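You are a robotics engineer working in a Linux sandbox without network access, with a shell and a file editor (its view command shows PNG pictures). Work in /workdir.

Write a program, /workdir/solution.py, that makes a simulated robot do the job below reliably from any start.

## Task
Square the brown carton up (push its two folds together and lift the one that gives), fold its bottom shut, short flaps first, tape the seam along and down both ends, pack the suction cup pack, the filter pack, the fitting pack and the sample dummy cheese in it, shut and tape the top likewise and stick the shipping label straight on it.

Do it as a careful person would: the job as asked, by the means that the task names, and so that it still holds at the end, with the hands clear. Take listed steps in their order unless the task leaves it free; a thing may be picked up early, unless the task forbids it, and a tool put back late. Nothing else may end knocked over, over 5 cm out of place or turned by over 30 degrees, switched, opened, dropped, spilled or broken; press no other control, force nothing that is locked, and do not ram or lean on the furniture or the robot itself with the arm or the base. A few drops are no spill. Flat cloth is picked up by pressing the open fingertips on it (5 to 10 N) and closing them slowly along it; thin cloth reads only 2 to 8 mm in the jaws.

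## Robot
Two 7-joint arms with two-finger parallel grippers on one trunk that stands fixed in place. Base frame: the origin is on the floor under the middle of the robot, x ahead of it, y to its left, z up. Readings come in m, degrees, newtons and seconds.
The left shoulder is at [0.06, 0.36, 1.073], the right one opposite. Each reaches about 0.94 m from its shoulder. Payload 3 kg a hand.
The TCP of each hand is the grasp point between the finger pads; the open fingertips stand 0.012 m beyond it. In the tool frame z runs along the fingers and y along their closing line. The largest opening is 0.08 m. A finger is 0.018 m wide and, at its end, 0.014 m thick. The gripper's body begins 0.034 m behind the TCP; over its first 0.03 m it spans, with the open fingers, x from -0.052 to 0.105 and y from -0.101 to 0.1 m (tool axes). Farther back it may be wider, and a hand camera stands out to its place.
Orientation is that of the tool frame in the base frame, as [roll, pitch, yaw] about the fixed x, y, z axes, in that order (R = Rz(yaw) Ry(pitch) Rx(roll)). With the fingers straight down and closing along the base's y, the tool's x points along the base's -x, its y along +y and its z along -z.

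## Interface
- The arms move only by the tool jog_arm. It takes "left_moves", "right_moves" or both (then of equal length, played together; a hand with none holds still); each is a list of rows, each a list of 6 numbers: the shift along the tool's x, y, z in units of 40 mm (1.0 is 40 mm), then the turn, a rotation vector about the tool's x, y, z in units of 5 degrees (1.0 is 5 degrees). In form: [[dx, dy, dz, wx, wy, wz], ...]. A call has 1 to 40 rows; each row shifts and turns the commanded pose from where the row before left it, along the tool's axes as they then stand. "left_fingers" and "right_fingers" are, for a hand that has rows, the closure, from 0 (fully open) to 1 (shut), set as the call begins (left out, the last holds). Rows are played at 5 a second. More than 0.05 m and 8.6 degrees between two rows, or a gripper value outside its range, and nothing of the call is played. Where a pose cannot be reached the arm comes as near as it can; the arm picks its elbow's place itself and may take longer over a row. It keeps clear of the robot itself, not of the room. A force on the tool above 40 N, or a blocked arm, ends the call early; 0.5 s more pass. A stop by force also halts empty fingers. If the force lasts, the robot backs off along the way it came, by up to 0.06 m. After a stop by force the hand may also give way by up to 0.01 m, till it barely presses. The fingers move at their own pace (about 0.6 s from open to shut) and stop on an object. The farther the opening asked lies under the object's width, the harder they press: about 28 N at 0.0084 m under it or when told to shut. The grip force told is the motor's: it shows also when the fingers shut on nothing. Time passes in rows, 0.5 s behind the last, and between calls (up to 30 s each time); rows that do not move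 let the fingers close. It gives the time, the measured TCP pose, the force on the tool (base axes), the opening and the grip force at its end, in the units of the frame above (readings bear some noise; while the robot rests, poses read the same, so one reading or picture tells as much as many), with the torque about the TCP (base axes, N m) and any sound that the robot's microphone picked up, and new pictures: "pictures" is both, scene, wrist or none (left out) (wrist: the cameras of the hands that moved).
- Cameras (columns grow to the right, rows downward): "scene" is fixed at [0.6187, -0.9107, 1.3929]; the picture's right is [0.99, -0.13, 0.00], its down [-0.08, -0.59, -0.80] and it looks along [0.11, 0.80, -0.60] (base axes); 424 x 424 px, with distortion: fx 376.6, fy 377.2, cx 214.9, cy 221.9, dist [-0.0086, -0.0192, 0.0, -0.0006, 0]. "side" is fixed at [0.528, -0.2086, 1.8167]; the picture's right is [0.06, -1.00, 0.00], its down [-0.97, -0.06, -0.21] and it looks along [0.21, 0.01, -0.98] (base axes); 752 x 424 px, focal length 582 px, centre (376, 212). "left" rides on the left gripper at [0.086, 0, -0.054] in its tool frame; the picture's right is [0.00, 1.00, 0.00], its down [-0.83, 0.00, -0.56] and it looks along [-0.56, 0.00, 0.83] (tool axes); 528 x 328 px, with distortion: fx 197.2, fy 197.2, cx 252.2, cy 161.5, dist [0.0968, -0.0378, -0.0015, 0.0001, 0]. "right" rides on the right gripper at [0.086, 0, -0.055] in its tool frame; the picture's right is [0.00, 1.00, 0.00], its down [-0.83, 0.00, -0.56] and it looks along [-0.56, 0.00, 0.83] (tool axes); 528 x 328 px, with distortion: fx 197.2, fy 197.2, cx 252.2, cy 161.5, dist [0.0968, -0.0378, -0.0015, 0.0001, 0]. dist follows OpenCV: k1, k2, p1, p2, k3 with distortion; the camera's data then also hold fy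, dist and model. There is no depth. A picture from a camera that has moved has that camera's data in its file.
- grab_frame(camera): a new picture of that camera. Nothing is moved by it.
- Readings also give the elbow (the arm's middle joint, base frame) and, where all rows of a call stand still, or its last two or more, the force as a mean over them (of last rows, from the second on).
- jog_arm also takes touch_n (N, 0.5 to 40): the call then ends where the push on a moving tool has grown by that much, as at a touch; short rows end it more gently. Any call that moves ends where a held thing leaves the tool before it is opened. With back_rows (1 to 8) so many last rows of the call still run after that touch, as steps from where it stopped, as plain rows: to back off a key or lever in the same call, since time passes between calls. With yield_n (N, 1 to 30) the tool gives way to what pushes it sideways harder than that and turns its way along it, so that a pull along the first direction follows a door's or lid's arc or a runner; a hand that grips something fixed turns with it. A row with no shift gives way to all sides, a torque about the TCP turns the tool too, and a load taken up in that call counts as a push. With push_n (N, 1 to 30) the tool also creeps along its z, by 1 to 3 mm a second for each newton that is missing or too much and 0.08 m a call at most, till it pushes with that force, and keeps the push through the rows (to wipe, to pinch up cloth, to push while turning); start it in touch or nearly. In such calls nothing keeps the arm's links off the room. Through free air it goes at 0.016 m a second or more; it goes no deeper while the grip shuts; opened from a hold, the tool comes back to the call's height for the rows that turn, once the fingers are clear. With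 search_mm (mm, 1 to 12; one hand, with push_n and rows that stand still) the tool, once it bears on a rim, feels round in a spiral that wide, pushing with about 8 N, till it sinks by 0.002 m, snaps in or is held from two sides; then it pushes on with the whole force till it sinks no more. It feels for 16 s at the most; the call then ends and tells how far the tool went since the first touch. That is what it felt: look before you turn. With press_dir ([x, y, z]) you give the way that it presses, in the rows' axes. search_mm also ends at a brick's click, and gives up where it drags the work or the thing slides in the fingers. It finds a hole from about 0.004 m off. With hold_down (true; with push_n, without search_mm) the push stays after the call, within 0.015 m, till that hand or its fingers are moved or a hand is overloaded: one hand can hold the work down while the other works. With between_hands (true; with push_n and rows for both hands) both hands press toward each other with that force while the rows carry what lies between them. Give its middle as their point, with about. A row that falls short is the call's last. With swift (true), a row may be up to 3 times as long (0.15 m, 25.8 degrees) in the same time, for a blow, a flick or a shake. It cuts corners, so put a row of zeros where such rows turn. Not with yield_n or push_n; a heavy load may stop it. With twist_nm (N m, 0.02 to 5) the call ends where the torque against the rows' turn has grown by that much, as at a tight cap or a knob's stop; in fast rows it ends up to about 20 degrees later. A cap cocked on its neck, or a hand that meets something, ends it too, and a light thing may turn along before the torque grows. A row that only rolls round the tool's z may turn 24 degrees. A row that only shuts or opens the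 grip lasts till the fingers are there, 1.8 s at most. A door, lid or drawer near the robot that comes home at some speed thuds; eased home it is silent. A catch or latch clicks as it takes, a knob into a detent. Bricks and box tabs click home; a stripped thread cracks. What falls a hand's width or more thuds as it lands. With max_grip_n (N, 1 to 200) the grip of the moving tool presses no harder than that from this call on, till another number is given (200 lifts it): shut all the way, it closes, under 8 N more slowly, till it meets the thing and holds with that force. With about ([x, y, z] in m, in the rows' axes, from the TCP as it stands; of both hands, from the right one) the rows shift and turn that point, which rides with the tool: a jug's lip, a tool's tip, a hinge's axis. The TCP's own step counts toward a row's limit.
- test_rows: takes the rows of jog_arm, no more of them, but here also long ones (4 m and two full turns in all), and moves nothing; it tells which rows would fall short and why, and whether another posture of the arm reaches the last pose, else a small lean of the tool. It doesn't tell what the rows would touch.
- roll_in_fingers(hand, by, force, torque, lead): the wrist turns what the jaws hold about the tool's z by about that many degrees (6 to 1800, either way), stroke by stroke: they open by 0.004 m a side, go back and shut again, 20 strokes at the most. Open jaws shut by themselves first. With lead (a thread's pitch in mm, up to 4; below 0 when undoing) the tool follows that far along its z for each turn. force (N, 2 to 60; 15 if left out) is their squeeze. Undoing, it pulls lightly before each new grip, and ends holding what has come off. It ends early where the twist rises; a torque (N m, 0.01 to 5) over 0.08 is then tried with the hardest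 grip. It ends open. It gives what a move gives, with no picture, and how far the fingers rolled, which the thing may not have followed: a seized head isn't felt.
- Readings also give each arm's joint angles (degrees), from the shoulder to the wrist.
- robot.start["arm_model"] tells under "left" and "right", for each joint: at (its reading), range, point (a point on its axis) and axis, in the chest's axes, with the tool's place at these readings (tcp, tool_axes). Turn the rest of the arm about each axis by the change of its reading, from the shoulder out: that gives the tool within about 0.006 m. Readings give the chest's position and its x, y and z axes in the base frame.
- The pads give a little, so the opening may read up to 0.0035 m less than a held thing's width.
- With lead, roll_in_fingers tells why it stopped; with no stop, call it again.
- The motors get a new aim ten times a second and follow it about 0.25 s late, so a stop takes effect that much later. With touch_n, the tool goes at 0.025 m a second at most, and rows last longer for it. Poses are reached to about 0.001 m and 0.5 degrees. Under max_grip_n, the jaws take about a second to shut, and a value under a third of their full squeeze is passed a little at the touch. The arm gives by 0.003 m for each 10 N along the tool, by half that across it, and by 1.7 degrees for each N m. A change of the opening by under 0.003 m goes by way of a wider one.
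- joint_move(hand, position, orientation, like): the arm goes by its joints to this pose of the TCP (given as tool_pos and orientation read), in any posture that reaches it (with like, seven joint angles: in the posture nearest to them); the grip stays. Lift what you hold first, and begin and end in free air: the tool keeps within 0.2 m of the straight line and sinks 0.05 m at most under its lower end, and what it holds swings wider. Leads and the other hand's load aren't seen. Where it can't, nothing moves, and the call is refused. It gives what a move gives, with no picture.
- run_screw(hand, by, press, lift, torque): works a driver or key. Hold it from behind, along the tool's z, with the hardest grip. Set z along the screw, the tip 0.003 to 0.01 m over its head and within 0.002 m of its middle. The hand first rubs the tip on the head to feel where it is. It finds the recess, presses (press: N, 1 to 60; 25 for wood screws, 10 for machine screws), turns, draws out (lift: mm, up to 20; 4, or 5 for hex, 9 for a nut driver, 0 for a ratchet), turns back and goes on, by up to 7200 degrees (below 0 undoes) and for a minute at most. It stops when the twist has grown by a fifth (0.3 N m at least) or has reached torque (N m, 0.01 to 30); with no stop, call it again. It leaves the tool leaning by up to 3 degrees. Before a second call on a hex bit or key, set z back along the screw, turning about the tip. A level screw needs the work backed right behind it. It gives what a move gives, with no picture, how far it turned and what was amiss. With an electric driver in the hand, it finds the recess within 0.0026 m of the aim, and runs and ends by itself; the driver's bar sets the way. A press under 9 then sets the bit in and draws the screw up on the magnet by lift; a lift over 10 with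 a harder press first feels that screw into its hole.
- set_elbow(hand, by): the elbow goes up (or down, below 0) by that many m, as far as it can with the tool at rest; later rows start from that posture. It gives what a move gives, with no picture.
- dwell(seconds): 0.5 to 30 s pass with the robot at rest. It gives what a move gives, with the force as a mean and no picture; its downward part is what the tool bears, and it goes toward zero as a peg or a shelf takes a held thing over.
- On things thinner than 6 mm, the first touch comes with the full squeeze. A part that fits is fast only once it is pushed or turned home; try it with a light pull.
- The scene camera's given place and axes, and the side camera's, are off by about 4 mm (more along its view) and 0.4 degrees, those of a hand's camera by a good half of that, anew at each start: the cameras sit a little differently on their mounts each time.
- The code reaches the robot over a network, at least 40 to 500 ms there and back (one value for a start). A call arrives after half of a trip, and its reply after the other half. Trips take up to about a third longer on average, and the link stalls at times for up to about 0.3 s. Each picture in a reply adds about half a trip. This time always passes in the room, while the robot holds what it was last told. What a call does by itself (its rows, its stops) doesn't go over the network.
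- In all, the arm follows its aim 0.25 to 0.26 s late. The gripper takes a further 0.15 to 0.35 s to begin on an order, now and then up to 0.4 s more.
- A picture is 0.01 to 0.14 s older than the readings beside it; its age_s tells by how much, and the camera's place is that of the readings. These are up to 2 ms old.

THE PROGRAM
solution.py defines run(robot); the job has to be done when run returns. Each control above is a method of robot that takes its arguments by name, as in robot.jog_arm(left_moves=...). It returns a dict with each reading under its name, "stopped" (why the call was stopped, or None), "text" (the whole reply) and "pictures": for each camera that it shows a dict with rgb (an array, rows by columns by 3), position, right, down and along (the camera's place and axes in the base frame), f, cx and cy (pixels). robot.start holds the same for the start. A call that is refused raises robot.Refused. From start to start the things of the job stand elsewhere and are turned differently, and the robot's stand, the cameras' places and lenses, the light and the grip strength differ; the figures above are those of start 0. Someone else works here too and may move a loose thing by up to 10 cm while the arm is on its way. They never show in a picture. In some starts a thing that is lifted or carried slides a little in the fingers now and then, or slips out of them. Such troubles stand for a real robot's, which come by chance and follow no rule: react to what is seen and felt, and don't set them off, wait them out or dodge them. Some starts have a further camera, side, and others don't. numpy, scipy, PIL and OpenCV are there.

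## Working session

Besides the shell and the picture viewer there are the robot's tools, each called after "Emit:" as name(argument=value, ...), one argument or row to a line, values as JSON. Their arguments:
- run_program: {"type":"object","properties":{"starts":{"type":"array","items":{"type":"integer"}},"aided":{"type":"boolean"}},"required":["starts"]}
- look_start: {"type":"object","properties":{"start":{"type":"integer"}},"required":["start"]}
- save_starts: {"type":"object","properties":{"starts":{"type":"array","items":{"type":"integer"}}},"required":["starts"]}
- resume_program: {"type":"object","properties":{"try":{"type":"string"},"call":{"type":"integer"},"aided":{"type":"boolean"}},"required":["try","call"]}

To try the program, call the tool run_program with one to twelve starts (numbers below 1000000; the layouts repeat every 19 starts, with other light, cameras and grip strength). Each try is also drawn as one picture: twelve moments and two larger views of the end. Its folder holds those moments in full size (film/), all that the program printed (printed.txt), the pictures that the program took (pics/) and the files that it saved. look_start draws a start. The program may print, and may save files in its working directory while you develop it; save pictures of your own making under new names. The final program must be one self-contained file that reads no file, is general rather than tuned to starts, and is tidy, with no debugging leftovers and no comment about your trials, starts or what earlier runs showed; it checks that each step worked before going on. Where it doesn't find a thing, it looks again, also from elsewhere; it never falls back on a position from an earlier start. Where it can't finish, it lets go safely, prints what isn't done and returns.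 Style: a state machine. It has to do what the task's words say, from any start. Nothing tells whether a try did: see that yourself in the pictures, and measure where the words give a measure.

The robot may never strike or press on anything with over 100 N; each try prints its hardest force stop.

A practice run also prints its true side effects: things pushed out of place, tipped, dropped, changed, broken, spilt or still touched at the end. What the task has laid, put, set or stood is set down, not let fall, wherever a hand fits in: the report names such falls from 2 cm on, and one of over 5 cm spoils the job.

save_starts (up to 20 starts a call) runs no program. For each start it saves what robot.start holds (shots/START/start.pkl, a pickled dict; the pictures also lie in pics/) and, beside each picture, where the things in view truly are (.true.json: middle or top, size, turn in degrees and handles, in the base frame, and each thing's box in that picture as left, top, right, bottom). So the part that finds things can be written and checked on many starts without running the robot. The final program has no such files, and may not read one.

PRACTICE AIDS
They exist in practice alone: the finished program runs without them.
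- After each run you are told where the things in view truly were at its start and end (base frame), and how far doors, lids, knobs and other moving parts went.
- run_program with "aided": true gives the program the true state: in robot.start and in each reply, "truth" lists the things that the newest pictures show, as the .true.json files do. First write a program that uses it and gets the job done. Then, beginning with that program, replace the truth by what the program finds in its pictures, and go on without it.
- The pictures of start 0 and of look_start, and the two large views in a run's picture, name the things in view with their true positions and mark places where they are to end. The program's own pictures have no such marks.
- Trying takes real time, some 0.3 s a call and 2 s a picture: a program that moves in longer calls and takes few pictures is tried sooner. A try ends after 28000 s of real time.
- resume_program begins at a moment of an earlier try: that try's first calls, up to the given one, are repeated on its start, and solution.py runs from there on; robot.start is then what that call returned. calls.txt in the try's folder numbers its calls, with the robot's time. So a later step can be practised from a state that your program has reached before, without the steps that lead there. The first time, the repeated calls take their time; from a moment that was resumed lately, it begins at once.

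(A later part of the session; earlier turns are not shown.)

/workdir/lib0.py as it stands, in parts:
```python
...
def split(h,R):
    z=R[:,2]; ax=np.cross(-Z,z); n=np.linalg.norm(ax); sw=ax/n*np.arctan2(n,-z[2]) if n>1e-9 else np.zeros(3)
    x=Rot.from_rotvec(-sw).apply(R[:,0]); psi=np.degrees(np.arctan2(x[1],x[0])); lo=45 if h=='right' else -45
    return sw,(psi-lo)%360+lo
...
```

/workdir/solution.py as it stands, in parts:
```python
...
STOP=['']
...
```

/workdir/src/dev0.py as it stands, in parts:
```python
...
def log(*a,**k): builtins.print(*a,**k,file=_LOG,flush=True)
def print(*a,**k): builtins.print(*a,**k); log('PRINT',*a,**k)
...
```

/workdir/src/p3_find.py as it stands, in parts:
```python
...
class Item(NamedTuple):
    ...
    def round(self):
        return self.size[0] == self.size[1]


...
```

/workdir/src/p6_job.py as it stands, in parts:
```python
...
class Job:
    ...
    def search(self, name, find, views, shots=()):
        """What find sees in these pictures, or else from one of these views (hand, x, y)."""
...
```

Emit:
run_program(
  starts=[59,61,71,72,73,74,75,67,76,60],
  aided=true,
)

```text
start 59: the program ran to its end; ended at 1050 s after 360 calls; force stops 0; side effects: none; picture: runs/052_start59/film.png
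truly, at the start (base frame, m): brown carton middle [0.665, -0.135, 0.742], turned -91.0 degrees; suction cup pack middle [0.629, 0.198, 0.758], turned 148.0 degrees; brown carton inside top [0.623, -0.134, 0.818], turned -91.0 degrees; filter pack middle [0.646, 0.057, 0.76], turned 95.0 degrees; fitting pack middle [0.74, 0.186, 0.754], turned 160.0 degrees; sample dummy cheese middle [0.776, 0.021, 0.758], turned -95.0 degrees; shipping label middle [0.87, 0.115, 0.815], turned -90.0 degrees; brown carton back bottom flap middle [0.576, -0.283, 0.751], turned to 0.0 degrees (shut 90.0, open 0.0); brown carton right bottom flap middle [0.58, -0.313, 0.744], turned to -0.0 degrees (shut 90.0, open 0.0); brown carton front bottom flap middle [0.579, -0.133, 0.742], turned to 0.0 degrees (shut 90.0, open 0.0); brown carton left bottom flap middle [0.584, -0.103, 0.748], turned to 0.0 degrees (shut 90.0, open 0.0); brown carton back wall middle [0.663, -0.285, 0.751], turned to 178.0 degrees (shut 90.0, open 0.0); brown carton right wall middle [0.662, -0.315, 0.744], turned to 2.0 degrees (shut 90.0, open 0.0); brown carton left wall middle [0.666, -0.105, 0.748], turned to 2.0 degrees (shut 90.0, open 0.0); brown carton back top flap middle [0.749, -0.286, 0.751], turned to 0.0 degrees (shut 90.0, open 0.0); brown carton right top flap middle [0.744, -0.316, 0.744], turned to -0.0 degrees (shut 90.0, open 0.0)
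truly, at the end (base frame, m): brown carton middle [0.697, -0.284, 0.79], turned -179.0 degrees; suction cup pack middle [0.745, -0.204, 0.765], turned -180.0 degrees; brown carton inside top [0.696, -0.207, 0.748], turned -179.0 degrees; filter pack middle [0.658, -0.205, 0.767], turned -178.0 degrees; fitting pack middle [0.655, -0.21, 0.801], turned -178.0 degrees; sample dummy cheese middle [0.731, -0.205, 0.801], turned -131.0 degrees; shipping label middle [0.693, -0.237, 0.84], turned -89.0 degrees; blue tape gun middle [0.743, -0.586, 0.769], turned 11.0 degrees; label feeder middle [0.896, 0.115, 0.777], turned -90.0 degrees; brown carton back top flap middle [0.694, -0.168, 0.838], turned to 90.0 degrees (shut 90.0, open 0.0); brown carton back wall middle [0.694, -0.13, 0.79], turned to 90.8 degrees (shut 90.0, open 0.0); brown carton front top flap middle [0.697, -0.245, 0.838], turned to 90.1 degrees (shut 90.0, open 0.0)
truly, parts that move: brown carton back bottom flap turns from 90 (shut) to 0 (open) degrees: 0 at the start, -109.3 to 90.3 on the way, 90 at the end; brown carton right bottom flap turns from 90 (shut) to 0 (open) degrees: -0 at the start, -2 to 111.5 on the way, 89.7 at the end; brown carton front bottom flap turns from 90 (shut) to 0 (open) degrees: 0 at the start, -107.9 to 90.3 on the way, 90 at the end; brown carton left bottom flap turns from 90 (shut) to 0 (open) degrees: 0 at the start, -4.8 to 108 on the way, 89.7 at the end; brown carton back wall turns from 90 (shut) to 0 (open) degrees: 178 at the start, 47.2 to 178 on the way, 90.8 at the end; brown carton right wall turns from 90 (shut) to 0 (open) degrees: 2 at the start, 2 to 132.8 on the way, 89.2 at the end; brown carton left wall turns from 90 (shut) to 0 (open) degrees: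 2 at the start, 2 to 132.8 on the way, 89.2 at the end; brown carton back top flap turns from 90 (shut) to 0 (open) degrees: 0 at the start, -107.9 to 90.3 on the way, 90 at the end
pack: the right hand's jaws read 0.000 m instead of 0.050 m
The job is done.

start 61: the program ran to its end; ended at 714 s after 281 calls; force stops 0; side effects: none; picture: runs/052_start61/film.png
truly, at the start (base frame, m): brown carton middle [0.765, -0.155, 0.742], turned -90.0 degrees; suction cup pack middle [0.804, 0.127, 0.758], turned -67.0 degrees; brown carton inside top [0.723, -0.155, 0.818], turned -90.0 degrees; filter pack middle [0.618, 0.145, 0.76], turned 139.0 degrees; fitting pack middle [0.732, 0.249, 0.754], turned -126.0 degrees; sample dummy cheese middle [0.737, 0.01, 0.758], turned -75.0 degrees; shipping label middle [0.92, 0.115, 0.815], turned -90.0 degrees; brown carton back bottom flap middle [0.679, -0.305, 0.751], turned to 0.0 degrees (shut 90.0, open 0.0); brown carton front bottom flap middle [0.679, -0.155, 0.742], turned to 0.0 degrees (shut 90.0, open 0.0); brown carton back wall middle [0.765, -0.305, 0.751], turned to 178.0 degrees (shut 90.0, open 0.0); brown carton left bottom flap middle [0.683, -0.125, 0.748], turned to 0.0 degrees (shut 90.0, open 0.0); brown carton left wall middle [0.765, -0.125, 0.748], turned to 2.0 degrees (shut 90.0, open 0.0); brown carton back top flap middle [0.851, -0.305, 0.751], turned to 0.0 degrees (shut 90.0, open 0.0); brown carton front top flap middle [0.851, -0.155, 0.742], turned to 0.0 degrees (shut 90.0, open 0.0); brown carton left top flap middle [0.847, -0.125, 0.748], turned to 0.0 degrees (shut 90.0, open 0.0)
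truly, at the end (base frame, m): brown carton middle [0.695, -0.286, 0.864], turned 1.0 degrees; suction cup pack middle [0.723, 0.127, 0.758], turned -67.0 degrees; brown carton inside top [0.694, -0.209, 0.906], turned 1.0 degrees; filter pack middle [0.618, 0.145, 0.76], turned 139.0 degrees; fitting pack middle [0.732, 0.249, 0.754], turned -126.0 degrees; sample dummy cheese middle [0.737, 0.01, 0.758], turned -75.0 degrees; shipping label middle [0.92, 0.115, 0.815], turned -90.0 degrees; blue tape gun middle [0.798, -0.586, 0.769], turned 10.0 degrees; brown carton back wall middle [0.694, -0.132, 0.864], turned to 90.6 degrees (shut 90.0, open 0.0); brown carton back bottom flap middle [0.695, -0.17, 0.912], turned to 90.3 degrees (shut 90.0, open 0.0); brown carton front bottom flap middle [0.695, -0.247, 0.912], turned to 90.3 degrees (shut 90.0, open 0.0); label feeder middle [0.946, 0.115, 0.777], turned -90.0 degrees; brown carton left bottom flap middle [0.626, -0.21, 0.908], turned to 90.0 degrees (shut 90.0, open 0.0); brown carton right bottom flap middle [0.763, -0.207, 0.908], turned to 90.0 degrees (shut 90.0, open 0.0); brown carton back top flap middle [0.694, -0.133, 0.778], turned to 1.8 degrees (shut 90.0, open 0.0); brown carton front top flap middle [0.695, -0.285, 0.778], turned to 0.9 degrees (shut 90.0, open 0.0)
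truly, parts that move: brown carton back bottom flap turns from 90 (shut) to 0 (open) degrees: 0 at the start, -105.7 to 90.3 on the way, 90.3 at the end; brown carton front bottom flap turns from 90 (shut) to 0 (open) degrees: 0 at the start, -110.7 to 90.3 on the way, 90.3 at the end; brown carton back wall turns from 90 (shut) to 0 (open) degrees: 178 at the start, 46.6 to 178 on the way, 90.6 at the end; brown carton left bottom flap turns from 90 (shut) to 0 (open) degrees: 0 at the start, -6.2 to 114 on the way, 90 at the end; brown carton left wall turns from 90 (shut) to 0 (open) degrees: 2 at the start, 2 to 133.4 on the way, 89.4 at the end; brown carton back top flap turns from 90 (shut) to 0 (open) degrees: 0 at the start, -0.3 to 4.7 on the way, 1.8 at the end; brown carton front top flap turns from 90 (shut) to 0 (open) degrees: 0 at the start, -2.3 to 4.2 on the way, 0.9 at the end; brown carton left top flap turns from 90 (shut) to 0 (open) degrees: 0 at the start, 0 to 0 on the way, 0 at the end
fold_short_flaps: a pose was out of reach
check_tape: tape is missing from the seam or from an end
check_tape: tape is missing from the seam or from an end
check_tape: tape is missing from the seam or from an end
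Not done: shut and tape its bottom; pack the suction cup pack; pack the filter pack; pack the fitting pack; pack the sample dummy cheese; shut and tape its top; stick the label on

start 71: the program ran to its end; ended at 1010 s after 399 calls; force stops 0; side effects: none; picture: runs/052_start71/film.png
truly, at the start (base frame, m): brown carton middle [0.771, -0.292, 0.742], turned -80.0 degrees; suction cup pack middle [0.606, 0.098, 0.758], turned 118.0 degrees; brown carton inside top [0.73, -0.299, 0.818], turned -80.0 degrees; filter pack middle [0.666, -0.034, 0.76], turned 58.0 degrees; fitting pack middle [0.809, -0.08, 0.754], turned -12.0 degrees; sample dummy cheese middle [0.725, 0.052, 0.758], turned 159.0 degrees; shipping label middle [0.916, 0.072, 0.815], turned -99.0 degrees; brown carton left bottom flap middle [0.685, -0.277, 0.748], turned to 0.0 degrees (shut 90.0, open 0.0); brown carton front bottom flap middle [0.686, -0.307, 0.742], turned to 0.0 degrees (shut 90.0, open 0.0); brown carton left wall middle [0.766, -0.262, 0.748], turned to 2.0 degrees (shut 90.0, open 0.0); brown carton back bottom flap middle [0.713, -0.454, 0.751], turned to 0.0 degrees (shut 90.0, open 0.0); brown carton right bottom flap middle [0.722, -0.483, 0.744], turned to -0.0 degrees (shut 90.0, open 0.0); brown carton back wall middle [0.798, -0.439, 0.751], turned to 178.0 degrees (shut 90.0, open 0.0); brown carton left top flap middle [0.847, -0.247, 0.748], turned to 0.0 degrees (shut 90.0, open 0.0); brown carton right wall middle [0.803, -0.469, 0.744], turned to 2.0 degrees (shut 90.0, open 0.0); brown carton front top flap middle [0.856, -0.276, 0.742], turned to 0.0 degrees (shut 90.0, open 0.0)
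truly, at the end (base frame, m): brown carton middle [0.698, -0.283, 0.79], turned -179.0 degrees; suction cup pack middle [0.744, -0.204, 0.765], turned 1.0 degrees; brown carton inside top [0.696, -0.206, 0.748], turned -179.0 degrees; filter pack middle [0.655, -0.209, 0.767], turned 0.0 degrees; fitting pack middle [0.655, -0.205, 0.801], turned 1.0 degrees; sample dummy cheese middle [0.735, -0.205, 0.801], turned -142.0 degrees; shipping label middle [0.691, -0.235, 0.84], turned -89.0 degrees; blue tape gun middle [0.862, -0.648, 0.769], turned -9.0 degrees; brown carton back top flap middle [0.694, -0.168, 0.838], turned to 90.1 degrees (shut 90.0, open 0.0); brown carton back wall middle [0.693, -0.129, 0.79], turned to 90.5 degrees (shut 90.0, open 0.0); label feeder middle [0.942, 0.068, 0.777], turned -99.0 degrees; brown carton front top flap middle [0.697, -0.245, 0.838], turned to 90.2 degrees (shut 90.0, open 0.0)
truly, parts that move: brown carton left bottom flap turns from 90 (shut) to 0 (open) degrees: 0 at the start, -5.7 to 109 on the way, 89.7 at the end; brown carton front bottom flap turns from 90 (shut) to 0 (open) degrees: 0 at the start, -107.1 to 90.3 on the way, 90 at the end; brown carton left wall turns from 90 (shut) to 0 (open) degrees: 2 at the start, 2 to 134.9 on the way, 89.5 at the end; brown carton back bottom flap turns from 90 (shut) to 0 (open) degrees: 0 at the start, -108.2 to 90.3 on the way, 90 at the end; brown carton right bottom flap turns from 90 (shut) to 0 (open) degrees: -0 at the start, -1.3 to 107.4 on the way, 89.7 at the end; brown carton back wall turns from 90 (shut) to 0 (open) degrees: 178 at the start, 45.1 to 178 on the way, 90.5 at the end; brown carton left top flap turns from 90 (shut) to 0 (open) degrees: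 0 at the start, 0 to 97 on the way, 89.8 at the end; brown carton right wall turns from 90 (shut) to 0 (open) degrees: 2 at the start, 2 to 134.9 on the way, 89.5 at the end
clear_room: the left hand's jaws read 0.000 m instead of 0.042 m
check_tape: the tape was heard to tear on its way
The job is done.

start 72: the program ran to its end; ended at 945 s after 343 calls; force stops 0; side effects: none; picture: runs/052_start72/film.png
truly, at the start (base frame, m): brown carton middle [0.764, -0.224, 0.742], turned -88.0 degrees; suction cup pack middle [0.646, -0.058, 0.758], turned 93.0 degrees; brown carton inside top [0.722, -0.226, 0.818], turned -88.0 degrees; filter pack middle [0.608, 0.171, 0.76], turned -109.0 degrees; fitting pack middle [0.691, 0.106, 0.754], turned -179.0 degrees; sample dummy cheese middle [0.827, 0.176, 0.758], turned -112.0 degrees; shipping label middle [0.902, 0.055, 0.815], turned -105.0 degrees; brown carton back bottom flap middle [0.683, -0.378, 0.751], turned to 0.0 degrees (shut 90.0, open 0.0); brown carton front bottom flap middle [0.677, -0.228, 0.742], turned to 0.0 degrees (shut 90.0, open 0.0); brown carton left bottom flap middle [0.68, -0.198, 0.748], turned to 0.0 degrees (shut 90.0, open 0.0); brown carton back wall middle [0.77, -0.374, 0.751], turned to 178.0 degrees (shut 90.0, open 0.0); brown carton left wall middle [0.762, -0.194, 0.748], turned to 2.0 degrees (shut 90.0, open 0.0); label feeder middle [0.927, 0.048, 0.777], turned -105.0 degrees; brown carton back top flap middle [0.856, -0.371, 0.751], turned to 0.0 degrees (shut 90.0, open 0.0); brown carton front top flap middle [0.85, -0.221, 0.742], turned to 0.0 degrees (shut 90.0, open 0.0); brown carton left top flap middle [0.845, -0.191, 0.748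], turned to 0.0 degrees (shut 90.0, open 0.0)
truly, at the end (base frame, m): brown carton middle [0.699, -0.289, 0.79], turned -179.0 degrees; suction cup pack middle [0.747, -0.211, 0.765], turned -180.0 degrees; brown carton inside top [0.698, -0.212, 0.748], turned -179.0 degrees; filter pack middle [0.656, -0.213, 0.767], turned 2.0 degrees; fitting pack middle [0.657, -0.211, 0.801], turned 0.0 degrees; sample dummy cheese middle [0.735, -0.209, 0.801], turned -148.0 degrees; shipping label middle [0.694, -0.244, 0.84], turned -89.0 degrees; blue tape gun middle [0.797, -0.564, 0.769], turned -1.0 degrees; brown carton front top flap middle [0.699, -0.251, 0.838], turned to 90.1 degrees (shut 90.0, open 0.0); label feeder middle [0.927, 0.048, 0.777], turned -105.0 degrees; brown carton back top flap middle [0.696, -0.173, 0.838], turned to 90.0 degrees (shut 90.0, open 0.0); brown carton back wall middle [0.696, -0.135, 0.79], turned to 90.4 degrees (shut 90.0, open 0.0)
truly, parts that move: brown carton back bottom flap turns from 90 (shut) to 0 (open) degrees: 0 at the start, -106.2 to 90.3 on the way, 90 at the end; brown carton front bottom flap turns from 90 (shut) to 0 (open) degrees: 0 at the start, -109.3 to 90.3 on the way, 90 at the end; brown carton left bottom flap turns from 90 (shut) to 0 (open) degrees: 0 at the start, -4.3 to 106.7 on the way, 89.7 at the end; brown carton back wall turns from 90 (shut) to 0 (open) degrees: 178 at the start, 45.1 to 178 on the way, 90.4 at the end; brown carton left wall turns from 90 (shut) to 0 (open) degrees: 2 at the start, 2 to 134.9 on the way, 89.6 at the end; brown carton back top flap turns from 90 (shut) to 0 (open) degrees: 0 at the start, -107.6 to 90.3 on the way, 90 at the end; brown carton front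 top flap turns from 90 (shut) to 0 (open) degrees: 0 at the start, -109.1 to 90.3 on the way, 90.1 at the end; brown carton left top flap turns from 90 (shut) to 0 (open) degrees: 0 at the start, 0 to 95.8 on the way, 89.8 at the end
aim_gun: stopped in row 10 (right hand): the held thing left the tool; the commanded pose is now the measured one
The job is done.

start 73: the program ran to its end; ended at 227 s after 112 calls; force stops 0; side effects: none; picture: runs/052_start73/film.png
truly, at the start (base frame, m): brown carton middle [0.738, -0.223, 0.742], turned -118.0 degrees; suction cup pack middle [0.696, 0.247, 0.758], turned -66.0 degrees; brown carton inside top [0.7, -0.203, 0.818], turned -118.0 degrees; filter pack middle [0.811, -0.056, 0.76], turned -48.0 degrees; fitting pack middle [0.693, -0.03, 0.754], turned 65.0 degrees; sample dummy cheese middle [0.776, 0.063, 0.758], turned -62.0 degrees; shipping label middle [0.869, 0.128, 0.815], turned -101.0 degrees; brown carton back bottom flap middle [0.592, -0.315, 0.751], turned to 0.0 degrees (shut 90.0, open 0.0); brown carton right bottom flap middle [0.581, -0.344, 0.744], turned to -0.0 degrees (shut 90.0, open 0.0); brown carton back wall middle [0.668, -0.355, 0.751], turned to 178.0 degrees (shut 90.0, open 0.0); brown carton right wall middle [0.654, -0.382, 0.744], turned to 2.0 degrees (shut 90.0, open 0.0); brown carton back top flap middle [0.745, -0.395, 0.751], turned to 0.0 degrees (shut 90.0, open 0.0); brown carton right top flap middle [0.727, -0.42, 0.744], turned to -0.0 degrees (shut 90.0, open 0.0); brown carton front bottom flap middle [0.661, -0.182, 0.742], turned to 0.0 degrees (shut 90.0, open 0.0); brown carton left bottom flap middle [0.679, -0.158, 0.748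], turned to 0.0 degrees (shut 90.0, open 0.0); brown carton left wall middle [0.752, -0.196, 0.748], turned to 2.0 degrees (shut 90.0, open 0.0)
truly, at the end (base frame, m): brown carton middle [0.666, -0.204, 0.742], turned -94.0 degrees; suction cup pack middle [0.696, 0.247, 0.758], turned -66.0 degrees; brown carton inside top [0.624, -0.202, 0.818], turned -94.0 degrees; filter pack middle [0.673, 0.081, 0.76], turned -70.0 degrees; fitting pack middle [0.6, 0.012, 0.754], turned 118.0 degrees; sample dummy cheese middle [0.776, 0.063, 0.758], turned -62.0 degrees; shipping label middle [0.869, 0.128, 0.815], turned -101.0 degrees; blue tape gun middle [0.746, -0.679, 0.769], turned 23.0 degrees; label feeder middle [0.894, 0.123, 0.777], turned -101.0 degrees; brown carton right wall middle [0.655, -0.384, 0.744], turned to 2.0 degrees (shut 90.0, open 0.0); brown carton back wall middle [0.656, -0.354, 0.751], turned to 178.0 degrees (shut 90.0, open 0.0); brown carton right bottom flap middle [0.572, -0.379, 0.744], turned to -0.0 degrees (shut 90.0, open 0.0); brown carton back top flap middle [0.743, -0.359, 0.751], turned to 0.0 degrees (shut 90.0, open 0.0); brown carton back bottom flap middle [0.57, -0.349, 0.751], turned to 0.0 degrees (shut 90.0, open 0.0)
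truly, parts that move: brown carton back bottom flap turns from 90 (shut) to 0 (open) degrees: 0 at the start, 0 to 0 on the way, 0 at the end; brown carton right bottom flap turns from 90 (shut) to 0 (open) degrees: -0 at the start, -0 to -0 on the way, -0 at the end; brown carton back wall turns from 90 (shut) to 0 (open) degrees: 178 at the start, 178 to 178 on the way, 178 at the end; brown carton right wall turns from 90 (shut) to 0 (open) degrees: 2 at the start, 2 to 2 on the way, 2 at the end; brown carton back top flap turns from 90 (shut) to 0 (open) degrees: 0 at the start, 0 to 0 on the way, 0 at the end; brown carton right top flap turns from 90 (shut) to 0 (open) degrees: -0 at the start, -0 to -0 on the way, -0 at the end; brown carton front bottom flap turns from 90 (shut) to 0 (open) degrees: 0 at the start, 0 to 0.1 on the way, 0.1 at the end; brown carton left bottom flap turns from 90 (shut) to 0 (open) degrees: 0 at the start, 0 to 0 on the way, 0 at the end
lay_straight: the flat carton doesn't come to lie straight
lay_straight: the flat carton doesn't come to lie straight
lay_straight: the flat carton doesn't come to lie straight
lay_straight: the flat carton doesn't come to lie straight
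Not done: square the carton up; shut and tape its bottom; pack the suction cup pack; pack the filter pack; pack the fitting pack; pack the sample dummy cheese; shut and tape its top; stick the label on

start 74: the program ran to its end; ended at 682 s after 255 calls; force stops 0; side effects: none; picture: runs/052_start74/film.png
truly, at the start (base frame, m): brown carton middle [0.681, -0.142, 0.742], turned -52.0 degrees; suction cup pack middle [0.679, 0.108, 0.758], turned -149.0 degrees; brown carton inside top [0.648, -0.168, 0.818], turned -52.0 degrees; filter pack middle [0.581, 0.072, 0.76], turned -57.0 degrees; fitting pack middle [0.727, 0.279, 0.754], turned 126.0 degrees; sample dummy cheese middle [0.794, 0.072, 0.758], turned -120.0 degrees; shipping label middle [0.921, 0.101, 0.815], turned -82.0 degrees; brown carton left bottom flap middle [0.598, -0.169, 0.748], turned to 0.0 degrees (shut 90.0, open 0.0); brown carton front bottom flap middle [0.613, -0.195, 0.742], turned to 0.0 degrees (shut 90.0, open 0.0); brown carton left wall middle [0.663, -0.119, 0.748], turned to 2.0 degrees (shut 90.0, open 0.0); brown carton back bottom flap middle [0.705, -0.314, 0.751], turned to 0.0 degrees (shut 90.0, open 0.0); brown carton right bottom flap middle [0.726, -0.335, 0.744], turned to -0.0 degrees (shut 90.0, open 0.0); brown carton back wall middle [0.773, -0.261, 0.751], turned to 178.0 degrees (shut 90.0, open 0.0); brown carton left top flap middle [0.728, -0.068, 0.748], turned to 0.0 degrees (shut 90.0, open 0.0); brown carton front top flap middle [0.75, -0.09, 0.742], turned to 0.0 degrees (shut 90.0, open 0.0); brown carton back top flap middle [0.841, -0.208, 0.751], turned to 0.0 degrees (shut 90.0, open 0.0)
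truly, at the end (base frame, m): brown carton middle [0.694, -0.283, 0.864], turned 1.0 degrees; suction cup pack middle [0.679, 0.108, 0.758], turned -149.0 degrees; brown carton inside top [0.692, -0.206, 0.906], turned 1.0 degrees; filter pack middle [0.581, 0.072, 0.76], turned -57.0 degrees; fitting pack middle [0.727, 0.279, 0.754], turned 126.0 degrees; sample dummy cheese middle [0.794, 0.072, 0.758], turned -120.0 degrees; shipping label middle [0.921, 0.101, 0.815], turned -82.0 degrees; blue tape gun middle [0.812, -0.51, 0.769], turned 30.0 degrees; brown carton back wall middle [0.692, -0.129, 0.864], turned to 90.5 degrees (shut 90.0, open 0.0); brown carton back bottom flap middle [0.693, -0.167, 0.912], turned to 90.3 degrees (shut 90.0, open 0.0); brown carton front bottom flap middle [0.693, -0.245, 0.912], turned to 90.2 degrees (shut 90.0, open 0.0); label feeder middle [0.947, 0.104, 0.777], turned -82.0 degrees; small round dummy cheese middle [0.718, -0.882, 0.771], turned -69.0 degrees; brown carton left bottom flap middle [0.624, -0.208, 0.908], turned to 90.0 degrees (shut 90.0, open 0.0); brown carton right bottom flap middle [0.762, -0.204, 0.908], turned to 90.0 degrees (shut 90.0, open 0.0); brown carton back top flap middle [0.692, -0.13, 0.778], turned to 1.4 degrees (shut 90.0, open 0.0)
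truly, parts that move: brown carton left bottom flap turns from 90 (shut) to 0 (open) degrees: 0 at the start, -4.8 to 110.3 on the way, 90 at the end; brown carton front bottom flap turns from 90 (shut) to 0 (open) degrees: 0 at the start, -109.2 to 90.3 on the way, 90.2 at the end; brown carton left wall turns from 90 (shut) to 0 (open) degrees: 2 at the start, 2 to 134.4 on the way, 89.5 at the end; brown carton back bottom flap turns from 90 (shut) to 0 (open) degrees: 0 at the start, -108.3 to 90.3 on the way, 90.3 at the end; brown carton right bottom flap turns from 90 (shut) to 0 (open) degrees: -0 at the start, -1.7 to 110.6 on the way, 90 at the end; brown carton back wall turns from 90 (shut) to 0 (open) degrees: 178 at the start, 45.6 to 178 on the way, 90.5 at the end; brown carton left top flap turns from 90 (shut) to 0 (open) degrees: 0 at the start, 0 to 0 on the way, 0 at the end; brown carton front top flap turns from 90 (shut) to 0 (open) degrees: 0 at the start, -0.3 to 3.6 on the way, 0.4 at the end
check_tape: tape is missing from the seam or from an end
check_tape: tape is missing from the seam or from an end
check_tape: tape is missing from the seam or from an end
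Not done: shut and tape its bottom; pack the suction cup pack; pack the filter pack; pack the fitting pack; pack the sample dummy cheese; shut and tape its top; stick the label on

start 75: the program ran to its end; ended at 916 s after 335 calls; force stops 0; side effects: none; picture: runs/052_start75/film.png
truly, at the start (base frame, m): brown carton middle [0.715, -0.205, 0.742], turned -90.0 degrees; suction cup pack middle [0.605, 0.125, 0.758], turned -86.0 degrees; brown carton inside top [0.673, -0.205, 0.818], turned -90.0 degrees; filter pack middle [0.592, -0.041, 0.76], turned 154.0 degrees; fitting pack middle [0.694, 0.083, 0.754], turned -85.0 degrees; sample dummy cheese middle [0.772, -0.041, 0.758], turned 162.0 degrees; shipping label middle [0.87, 0.065, 0.815], turned -90.0 degrees; brown carton back bottom flap middle [0.629, -0.355, 0.751], turned to 0.0 degrees (shut 90.0, open 0.0); brown carton right bottom flap middle [0.632, -0.385, 0.744], turned to -0.0 degrees (shut 90.0, open 0.0); brown carton back wall middle [0.715, -0.355, 0.751], turned to 178.0 degrees (shut 90.0, open 0.0); brown carton front bottom flap middle [0.629, -0.205, 0.742], turned to 0.0 degrees (shut 90.0, open 0.0); brown carton right wall middle [0.715, -0.386, 0.744], turned to 2.0 degrees (shut 90.0, open 0.0); brown carton left bottom flap middle [0.632, -0.175, 0.748], turned to 0.0 degrees (shut 90.0, open 0.0); brown carton left wall middle [0.715, -0.175, 0.748], turned to 2.0 degrees (shut 90.0, open 0.0); brown carton back top flap middle [0.801, -0.355, 0.751], turned to 0.0 degrees (shut 90.0, open 0.0); brown carton right top flap middle [0.797, -0.385, 0.744], turned to -0.0 degrees (shut 90.0, open 0.0)
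truly, at the end (base frame, m): brown carton middle [0.695, -0.287, 0.79], turned -180.0 degrees; suction cup pack middle [0.74, -0.209, 0.765], turned -179.0 degrees; brown carton inside top [0.694, -0.21, 0.748], turned -180.0 degrees; filter pack middle [0.657, -0.21, 0.767], turned 1.0 degrees; fitting pack middle [0.654, -0.209, 0.801], turned 0.0 degrees; sample dummy cheese middle [0.733, -0.209, 0.801], turned 126.0 degrees; shipping label middle [0.69, -0.238, 0.84], turned -90.0 degrees; blue tape gun middle [0.741, -0.638, 0.769], turned 10.0 degrees; label feeder middle [0.896, 0.065, 0.777], turned -90.0 degrees; brown carton back top flap middle [0.691, -0.171, 0.838], turned to 90.1 degrees (shut 90.0, open 0.0); brown carton back wall middle [0.69, -0.133, 0.79], turned to 91.4 degrees (shut 90.0, open 0.0); brown carton front top flap middle [0.695, -0.249, 0.838], turned to 90.1 degrees (shut 90.0, open 0.0)
truly, parts that move: brown carton back bottom flap turns from 90 (shut) to 0 (open) degrees: 0 at the start, -109.8 to 90.3 on the way, 90 at the end; brown carton right bottom flap turns from 90 (shut) to 0 (open) degrees: -0 at the start, -1.6 to 109.5 on the way, 89.7 at the end; brown carton back wall turns from 90 (shut) to 0 (open) degrees: 178 at the start, 45.9 to 178 on the way, 91.4 at the end; brown carton front bottom flap turns from 90 (shut) to 0 (open) degrees: 0 at the start, -108.1 to 90.3 on the way, 90 at the end; brown carton right wall turns from 90 (shut) to 0 (open) degrees: 2 at the start, 2 to 134.1 on the way, 88.6 at the end; brown carton left bottom flap turns from 90 (shut) to 0 (open) degrees: 0 at the start, -5.8 to 110.1 on the way, 89.7 at the end; brown carton left wall turns from 90 (shut) to 0 (open) degrees: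 2 at the start, 2 to 134.1 on the way, 88.6 at the end; brown carton back top flap turns from 90 (shut) to 0 (open) degrees: 0 at the start, -109.3 to 90.3 on the way, 90.1 at the end
The job is done.

start 67: the program ran to its end; ended at 943 s after 369 calls; force stops 0; side effects: none; picture: runs/052_start67/film.png
truly, at the start (base frame, m): suction cup pack middle [0.808, 0.021, 0.758], turned -81.0 degrees; brown carton inside top [0.65, -0.284, 0.818], turned -76.0 degrees; filter pack middle [0.668, -0.082, 0.76], turned 155.0 degrees; fitting pack middle [0.733, 0.198, 0.754], turned -6.0 degrees; sample dummy cheese middle [0.707, -0.002, 0.758], turned 11.0 degrees; shipping label middle [0.92, -0.098, 0.815], turned -50.0 degrees; brown carton left bottom flap middle [0.604, -0.264, 0.748], turned to 0.0 degrees (shut 90.0, open 0.0); brown carton front bottom flap middle [0.607, -0.295, 0.742], turned to 0.0 degrees (shut 90.0, open 0.0); brown carton back bottom flap middle [0.642, -0.44, 0.751], turned to 0.0 degrees (shut 90.0, open 0.0); brown carton left wall middle [0.684, -0.245, 0.748], turned to 2.0 degrees (shut 90.0, open 0.0); brown carton right bottom flap middle [0.653, -0.469, 0.744], turned to -0.0 degrees (shut 90.0, open 0.0); brown carton back wall middle [0.726, -0.42, 0.751], turned to 178.0 degrees (shut 90.0, open 0.0); brown carton left top flap middle [0.764, -0.226, 0.748], turned to 0.0 degrees (shut 90.0, open 0.0); brown carton right wall middle [0.734, -0.45, 0.744], turned to 2.0 degrees (shut 90.0, open 0.0); brown carton front top flap middle [0.775, -0.254, 0.742], turned to 0.0 degrees (shut 90.0, open 0.0)
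truly, at the end (base frame, m): brown carton middle [0.686, -0.053, 0.79], turned 180.0 degrees; suction cup pack middle [0.733, 0.026, 0.765], turned 180.0 degrees; brown carton inside top [0.686, 0.024, 0.748], turned 180.0 degrees; filter pack middle [0.651, 0.025, 0.767], turned 1.0 degrees; fitting pack middle [0.642, 0.025, 0.801], turned 179.0 degrees; sample dummy cheese middle [0.724, 0.023, 0.801], turned 65.0 degrees; shipping label middle [0.681, -0.002, 0.84], turned -91.0 degrees; blue tape gun middle [0.784, -0.699, 0.769], turned 16.0 degrees; brown carton back top flap middle [0.682, 0.062, 0.838], turned to 89.9 degrees (shut 90.0, open 0.0); brown carton back wall middle [0.682, 0.101, 0.79], turned to 91.9 degrees (shut 90.0, open 0.0)
truly, parts that move: brown carton left bottom flap turns from 90 (shut) to 0 (open) degrees: 0 at the start, -5.9 to 107.1 on the way, 89.7 at the end; brown carton front bottom flap turns from 90 (shut) to 0 (open) degrees: 0 at the start, -109.7 to 90.3 on the way, 90 at the end; brown carton back bottom flap turns from 90 (shut) to 0 (open) degrees: 0 at the start, -110.6 to 90.3 on the way, 90 at the end; brown carton left wall turns from 90 (shut) to 0 (open) degrees: 2 at the start, 2 to 133.8 on the way, 88.1 at the end; brown carton right bottom flap turns from 90 (shut) to 0 (open) degrees: -0 at the start, -1.6 to 109.8 on the way, 89.7 at the end; brown carton back wall turns from 90 (shut) to 0 (open) degrees: 178 at the start, 46.2 to 178 on the way, 91.9 at the end; brown carton left top flap turns from 90 (shut) to 0 (open) degrees: 0 at the start, 0 to 98.3 on the way, 89.8 at the end; brown carton right wall turns from 90 (shut) to 0 (open) degrees: 2 at the start, 2 to 133.8 on the way, 88.1 at the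 end
The job is done.

start 76: the program ran to its end; ended at 1026 s after 380 calls; force stops 0; side effects: none; picture: runs/052_start76/film.png
truly, at the start (base frame, m): brown carton middle [0.668, -0.21, 0.742], turned -76.0 degrees; suction cup pack middle [0.607, 0.106, 0.758], turned -22.0 degrees; brown carton inside top [0.627, -0.22, 0.818], turned -76.0 degrees; filter pack middle [0.691, 0.005, 0.76], turned 52.0 degrees; fitting pack middle [0.772, 0.056, 0.754], turned 77.0 degrees; sample dummy cheese middle [0.779, 0.196, 0.758], turned -177.0 degrees; shipping label middle [0.872, 0.017, 0.815], turned -88.0 degrees; brown carton back bottom flap middle [0.62, -0.376, 0.751], turned to 0.0 degrees (shut 90.0, open 0.0); brown carton right bottom flap middle [0.631, -0.404, 0.744], turned to -0.0 degrees (shut 90.0, open 0.0); brown carton back wall middle [0.704, -0.355, 0.751], turned to 178.0 degrees (shut 90.0, open 0.0); brown carton front bottom flap middle [0.584, -0.231, 0.742], turned to 0.0 degrees (shut 90.0, open 0.0); brown carton left bottom flap middle [0.58, -0.201, 0.748], turned to 0.0 degrees (shut 90.0, open 0.0); brown carton left wall middle [0.66, -0.181, 0.748], turned to 2.0 degrees (shut 90.0, open 0.0); brown carton back top flap middle [0.788, -0.334, 0.751], turned to 0.0 degrees (shut 90.0, open 0.0); brown carton front top flap middle [0.751, -0.189, 0.742], turned to 0.0 degrees (shut 90.0, open 0.0); blue tape gun middle [0.722, -0.538, 0.769], turned 1.0 degrees
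truly, at the end (base frame, m): brown carton middle [0.694, -0.286, 0.79], turned -179.0 degrees; suction cup pack middle [0.745, -0.209, 0.765], turned -179.0 degrees; brown carton inside top [0.693, -0.21, 0.748], turned -179.0 degrees; filter pack middle [0.657, -0.21, 0.767], turned -179.0 degrees; fitting pack middle [0.654, -0.208, 0.801], turned -178.0 degrees; sample dummy cheese middle [0.732, -0.209, 0.801], turned 148.0 degrees; shipping label middle [0.689, -0.239, 0.84], turned -89.0 degrees; blue tape gun middle [0.723, -0.538, 0.769], turned 2.0 degrees; label feeder middle [0.898, 0.018, 0.777], turned -88.0 degrees; brown carton back top flap middle [0.695, -0.171, 0.838], turned to 90.0 degrees (shut 90.0, open 0.0); brown carton back wall middle [0.694, -0.133, 0.79], turned to 89.1 degrees (shut 90.0, open 0.0); brown carton front top flap middle [0.693, -0.248, 0.838], turned to 90.1 degrees (shut 90.0, open 0.0)
truly, parts that move: brown carton back bottom flap turns from 90 (shut) to 0 (open) degrees: 0 at the start, -108.1 to 90.3 on the way, 90 at the end; brown carton right bottom flap turns from 90 (shut) to 0 (open) degrees: -0 at the start, -2 to 111.7 on the way, 89.7 at the end; brown carton back wall turns from 90 (shut) to 0 (open) degrees: 178 at the start, 45 to 178 on the way, 89.1 at the end; brown carton front bottom flap turns from 90 (shut) to 0 (open) degrees: 0 at the start, -108.1 to 90.3 on the way, 90 at the end; brown carton left bottom flap turns from 90 (shut) to 0 (open) degrees: 0 at the start, -4.8 to 111.3 on the way, 89.7 at the end; brown carton left wall turns from 90 (shut) to 0 (open) degrees: 2 at the start, 2 to 135 on the way, 90.9 at the end; brown carton back top flap turns from 90 (shut) to 0 (open) degrees: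 0 at the start, -109.4 to 90.3 on the way, 90 at the end; brown carton front top flap turns from 90 (shut) to 0 (open) degrees: 0 at the start, -108.5 to 90.3 on the way, 90.1 at the end
fold_short_flaps: a pose was out of reach
The job is done.

start 60: the program ran to its end; ended at 758 s after 293 calls; force stops 0; side effects: none; picture: runs/052_start60/film.png
truly, at the start (base frame, m): brown carton middle [0.727, -0.324, 0.742], turned -89.0 degrees; suction cup pack middle [0.686, 0.18, 0.758], turned -13.0 degrees; brown carton inside top [0.685, -0.324, 0.818], turned -89.0 degrees; filter pack middle [0.685, -0.067, 0.76], turned 39.0 degrees; fitting pack middle [0.615, 0.025, 0.754], turned 11.0 degrees; sample dummy cheese middle [0.865, -0.163, 0.758], turned 12.0 degrees; shipping label middle [0.866, 0.069, 0.815], turned -90.0 degrees; brown carton left bottom flap middle [0.644, -0.295, 0.748], turned to 0.0 degrees (shut 90.0, open 0.0); brown carton front bottom flap middle [0.64, -0.325, 0.742], turned to 0.0 degrees (shut 90.0, open 0.0); brown carton back bottom flap middle [0.642, -0.475, 0.751], turned to 0.0 degrees (shut 90.0, open 0.0); brown carton left wall middle [0.726, -0.294, 0.748], turned to 2.0 degrees (shut 90.0, open 0.0); brown carton right bottom flap middle [0.646, -0.505, 0.744], turned to -0.0 degrees (shut 90.0, open 0.0); brown carton back wall middle [0.728, -0.474, 0.751], turned to 178.0 degrees (shut 90.0, open 0.0); brown carton right wall middle [0.729, -0.504, 0.744], turned to 2.0 degrees (shut 90.0, open 0.0); brown carton left top flap middle [0.809, -0.293, 0.748], turned to 0.0 degrees (shut 90.0, open 0.0); brown carton front top flap middle [0.813, -0.323, 0.742], turned to 0.0 degrees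 (shut 90.0, open 0.0)
truly, at the end (base frame, m): brown carton middle [0.696, -0.287, 0.79], turned 180.0 degrees; suction cup pack middle [0.697, 0.243, 0.763], turned -7.0 degrees; brown carton inside top [0.696, -0.21, 0.748], turned 180.0 degrees; filter pack middle [0.721, 0.061, 0.76], turned 43.0 degrees; fitting pack middle [0.612, 0.013, 0.754], turned -56.0 degrees; sample dummy cheese middle [0.6, 0.121, 0.758], turned 50.0 degrees; shipping label middle [0.866, 0.069, 0.815], turned -90.0 degrees; blue tape gun middle [0.76, -0.667, 0.769], turned 23.0 degrees; brown carton back top flap middle [0.692, -0.102, 0.86], turned to -55.2 degrees (shut 90.0, open 0.0); brown carton front top flap middle [0.696, -0.318, 0.86], turned to -55.0 degrees (shut 90.0, open 0.0); label feeder middle [0.892, 0.069, 0.777], turned -90.0 degrees; brown carton back wall middle [0.692, -0.133, 0.79], turned to 91.6 degrees (shut 90.0, open 0.0); brown carton right top flap middle [0.587, -0.21, 0.872], turned to -0.0 degrees (shut 90.0, open 0.0)
truly, parts that move: brown carton left bottom flap turns from 90 (shut) to 0 (open) degrees: 0 at the start, -5 to 108 on the way, 89.8 at the end; brown carton front bottom flap turns from 90 (shut) to 0 (open) degrees: 0 at the start, -110.3 to 90.3 on the way, 90.1 at the end; brown carton back bottom flap turns from 90 (shut) to 0 (open) degrees: 0 at the start, -109.2 to 90.3 on the way, 90.1 at the end; brown carton left wall turns from 90 (shut) to 0 (open) degrees: 2 at the start, 2 to 134.8 on the way, 88.4 at the end; brown carton right bottom flap turns from 90 (shut) to 0 (open) degrees: -0 at the start, -2.6 to 112.5 on the way, 89.8 at the end; brown carton back wall turns from 90 (shut) to 0 (open) degrees: 178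 at the start, 45.2 to 178 on the way, 91.6 at the end; brown carton right wall turns from 90 (shut) to 0 (open) degrees: 2 at the start, 2 to 134.8 on the way, 88.4 at the end; brown carton left top flap turns from 90 (shut) to 0 (open) degrees: 0 at the start, 0 to 0 on the way, 0 at the end
clear_room: the left hand's jaws read 0.000 m instead of 0.042 m
pack: stopped in row 9 (left hand): the held thing left the tool; the commanded pose is now the measured one
pack: the left hand's jaws read 0.035 m instead of 0.046 m
pack: the left hand's jaws read 0.035 m instead of 0.046 m
pack: the left hand's jaws read 0.035 m instead of 0.046 m
pack: the left hand's jaws read 0.035 m instead of 0.046 m
pack: the left hand's jaws read 0.035 m instead of 0.046 m
pack: the left hand's jaws read 0.035 m instead of 0.046 m
pack: the left hand's jaws read 0.035 m instead of 0.046 m
pack: the left hand's jaws read 0.036 m instead of 0.046 m
Not done: pack the suction cup pack; pack the filter pack; pack the fitting pack; pack the sample dummy cheese; shut and tape its top; stick the label on
```

```bash
cd /workdir; cat > /tmp/snd.py <<'E'
import re,glob,os
R=os.environ.get('R','052')
for f in sorted(glob.glob(f'/workdir/runs/{R}_start*/log.txt')):
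    out=[];on=False
    for l in open(f):
        if l.startswith('STATE aim_gun'): on=True; out.append('\n  ')
        if l.startswith('STATE return_gun'): on=False
        if 'tape cover' in l:
            v=[float(x) for x in re.findall(r'-?\d+\.\d*',l)]; out.append('c%.2f'%min(v) if len(v)>4 else '/'.join('%.1f'%x for x in v))
        if not on: continue
        if l.startswith('STATE') and 'aim' not in l and 'shift' not in l: out.append('|'); continue
        if 'rollerplace' in l and os.environ.get('P'): out.append('<%d,%d>'%tuple(round(1000*float(x)) for x in l.split()[1:]))
        m=re.match(r'# \d+ (\w+):\d+ t=\d+.*R\[[^]]*\] F\[(\S+) (\S+) (\S+)\]',l)
        if m and m[1]!='aim_gun':
            h=re.search(r'heard: ([^>]*?)( STOP|$)',l)
            s=''.join({'rip':'r','snap':'S'}.get(x.strip(),'?') for x in h[1].split(',')) if h else '.'
            out.append(('T' if 'STOP' in l else '')+s+'%d'%abs(int(m[4])+4 if m[1]=='roll' else int(m[2])))
    print(f.split('/')[-2],' '.join(out))
E
P=1 python3 - < /tmp/snd.py
```

```text
052_start59 
   T.2 <120,-46> | r4 <119,-46> rr4 <118,-8> .0 .0 Tr0 <100,12> .2 .8 r7 r9 | r8 r6 r6 r7 r6 r6 | .0 Tr1 <-122,-8> .5 <-122,-10> rr5 <-120,-48> .1 <-120,-45> .2 <-120,-46> .2 <-120,-46> S2 .0 .0 c0.60 0.8/0.8 0.7/0.6 
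   T.1 <120,-43> | r4 <120,-42> rr4 <119,-6> .0 .0 Tr0 <100,13> .2 .9 r7 r10 | r10 r7 rr2 r7 r4 r9 | .0 Tr1 <-123,-13> .4 <-122,-15> rr4 <-120,-43> .1 <-121,-42> .3 <-121,-40> S4 .0 .1 c0.58 0.9/0.7 0.7/0.7
052_start60 
   T.1 <121,-48> | r4 <120,-48> rr3 <118,-6> .0 .1 Tr2 <100,13> .4 r8 r8 r9 | r6 r5 rr6 r6 rr6 .6 | .0 Tr0 <-120,-13> .5 <-118,-14> rr4 <-115,-48> .3 <-115,-47> .1 <-115,-46> S1 .0 .0 c0.54 0.9/0.8 0.7/0.7
052_start61 
   T.2 <121,-45> | .3 <119,-46> r4 <116,-7> .0 .0 Tr0 <97,15> .5 r9 r9 r10 | r8 r6 r6 rr5 r4 .6 | .0 T.0 <-118,-13> rr4 <-114,-14> r3 <-110,-49> .2 <-109,-47> S2 .0 .0 c0.57 0.9/0.9 0.8/0.0 
   T.0 <121,-45> | .4 <119,-44> .4 <117,-8> .1 .0 T.0 <99,13> .1 .8 .9 .7 | .8 .7 .8 .5 .8 .6 | .1 T.0 <-116,-12> .3 <-115,-13> .6 .0 .2 c0.59 0.9/0.8 0.7/0.0 
   T.1 <120,-46> | .3 <120,-45> .5 <116,-7> .0 .1 T.0 <98,15> .1 .8 .8 .8 | .9 .6 .6 .6 .8 .3 | .1 T.0 <-116,-10> .3 <-114,-12> .4 .1 .1 c0.59 0.9/0.9 0.7/-0.0
052_start67 
   T.2 <120,-47> | .2 <120,-47> rr4 <118,-7> .0 .0 Tr0 <99,15> .6 .8 r7 r10 | r8 r8 r6 r5 r6 r6 | .0 Tr1 <-120,-13> .4 <-119,-14> rr4 <-117,-49> .2 <-117,-48> .3 <-116,-47> S2 .1 .0 c0.61 0.9/0.8 0.7/0.8 
   T.2 <120,-39> | r4 <119,-39> rr4 <118,-8> .0 .0 Tr0 <99,15> .2 r7 r6 r8 | r7 r8 r5 r7 r7 .6 | .0 Tr1 <-122,-8> .5 <-120,-10> rr4 <-118,-44> .1 <-118,-41> .3 <-118,-42> S1 .0 .0 c0.62 0.8/0.8 0.7/0.7
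052_start71 
   T.1 <120,-49> | .2 <119,-48> r5 <118,-6> .0 .0 Tr1 <100,17> .3 r6 r7 r9 | r8 r7 rr6 r4 r7 .6 | .0 Tr0 <-120,-12> .4 <-118,-14> rr5 <-115,-49> .0 <-114,-47> .2 <-114,-47> S2 .1 .1 c0.58 0.9/0.8 0.7/0.7 
   T.1 <120,-43> | .4 <119,-43> rr4 <117,-7> .1 .0 Tr1 <100,16> .3 r9 r8 r7 | rr8 r5 rr8 rr6 r4 .7 | .0 Tr0 <-119,-12> .5 <-118,-14> rrSr3 <-115,-44> .2 <-114,-42> .2 <-114,-43> S1 .0 .0 c0.56 0.9/0.8 0.8/0.7 
   T.2 <120,-41> | .3 <119,-41> .4 <117,-7> .0 .0 T.0 <99,18> .1 .7 .7 .7 | .7 .8 .7 .6 .6 .6 | .0 T.0 <-119,-12> .4 <-117,-12> .5 .0 .0 c0.56 0.9/0.8 0.8/0.7
052_start72 
   
   T.0 <120,-46> | .4 <118,-45> rr3 <116,-6> .0 .0 Tr0 <99,14> .4 r8 r7 r3 | r8 r9 rr4 r8 r6 .6 | .0 T.1 <-120,-11> r5 <-118,-11> rr5 <-116,-49> .2 <-116,-48> .2 <-117,-48> .1 <-117,-47> S2 .0 .0 c0.60 0.8/0.8 0.7/0.7 
   T.0 <120,-41> | r4 <120,-40> rr5 <118,-7> .0 .0 Tr0 <100,14> .3 r7 r7 r9 | r7 r6 rr6 r5 r9 r7 | .0 T.0 <-122,-11> r5 <-120,-13> rr4 <-118,-44> .3 <-118,-43> .1 <-118,-42> S1 .1 .0 c0.58 0.8/0.8 0.8/0.7
052_start73 
052_start74 
   T.1 <120,-48> | .3 <119,-49> r3 <116,-6> .0 .2 Tr0 <98,14> .3 r8 r8 r8 | r7 r5 r8 r7 r4 .6 | .0 T.0 <-118,-10> r4 <-115,-12> r5 <-111,-49> .2 <-110,-48> .0 <-110,-47> S2 .0 .0 c0.48 0.9/0.9 0.7/0.0 
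   T.1 <121,-49> | .4 <120,-48> .4 <117,-8> .0 .1 T.0 <99,15> .1 .7 .7 .9 | .10 .3 .8 .7 .6 .5 | .0 T.0 <-118,-14> .4 <-115,-15> .5 .1 .0 c0.48 0.9/0.9 0.7/-0.0 
   T.0 <121,-48> | .4 <120,-48> .4 <118,-7> .0 .0 T.1 <100,15> .2 .7 .7 .7 | .9 .7 .2 .8 .6 .6 | .0 T.0 <-118,-12> .4 <-116,-14> .5 .1 .0 c0.49 0.9/0.9 0.7/0.0
052_start75 
   T.1 <120,-48> | .4 <120,-47> rr5 <118,-7> .0 .0 Tr0 <99,14> .2 .9 r8 r9 | r8 rr7 r7 r5 r7 r6 | .0 Tr1 <-122,-13> .5 <-121,-16> rr6 <-120,-47> .1 <-120,-44> .1 <-120,-44> .1 <-120,-45> S3 .0 .1 c0.59 0.8/0.7 0.6/0.6 
   T.2 <120,-44> | r4 <119,-43> rr4 <119,-8> .1 .1 Tr1 <100,14> .2 r10 r7 r9 | r10 r4 rr7 r7 r5 .8 | .0 Tr1 <-122,-12> .5 <-122,-14> rr6 <-121,-43> .2 <-121,-41> .3 <-121,-42> S2 .0 .0 c0.56 0.8/0.7 0.7/0.6
052_start76 
   T.2 <122,-48> | .4 <120,-48> rr4 <118,-6> .0 .0 Tr0 <99,12> .3 r6 r8 r7 | r8 r7 rr3 r7 rr6 .6 | .0 T.1 <-120,-14> r5 <-119,-16> rr4 <-117,-49> .2 <-117,-48> .2 <-117,-47> S2 .0 .0 c0.59 0.8/0.8 0.6/0.7 
   T.1 <120,-41> | .4 <119,-41> r4 <118,-7> .0 .1 Tr0 <100,12> .3 r8 r9 r8 | rr6 r6 rr6 r7 rr7 r5 | .0 Tr1 <-121,-13> .4 <-120,-15> rr6 <-116,-44> Sr1 <-116,-42> .2 <-115,-42> S2 .0 .1 c0.57 0.8/0.8 0.7/0.7
```

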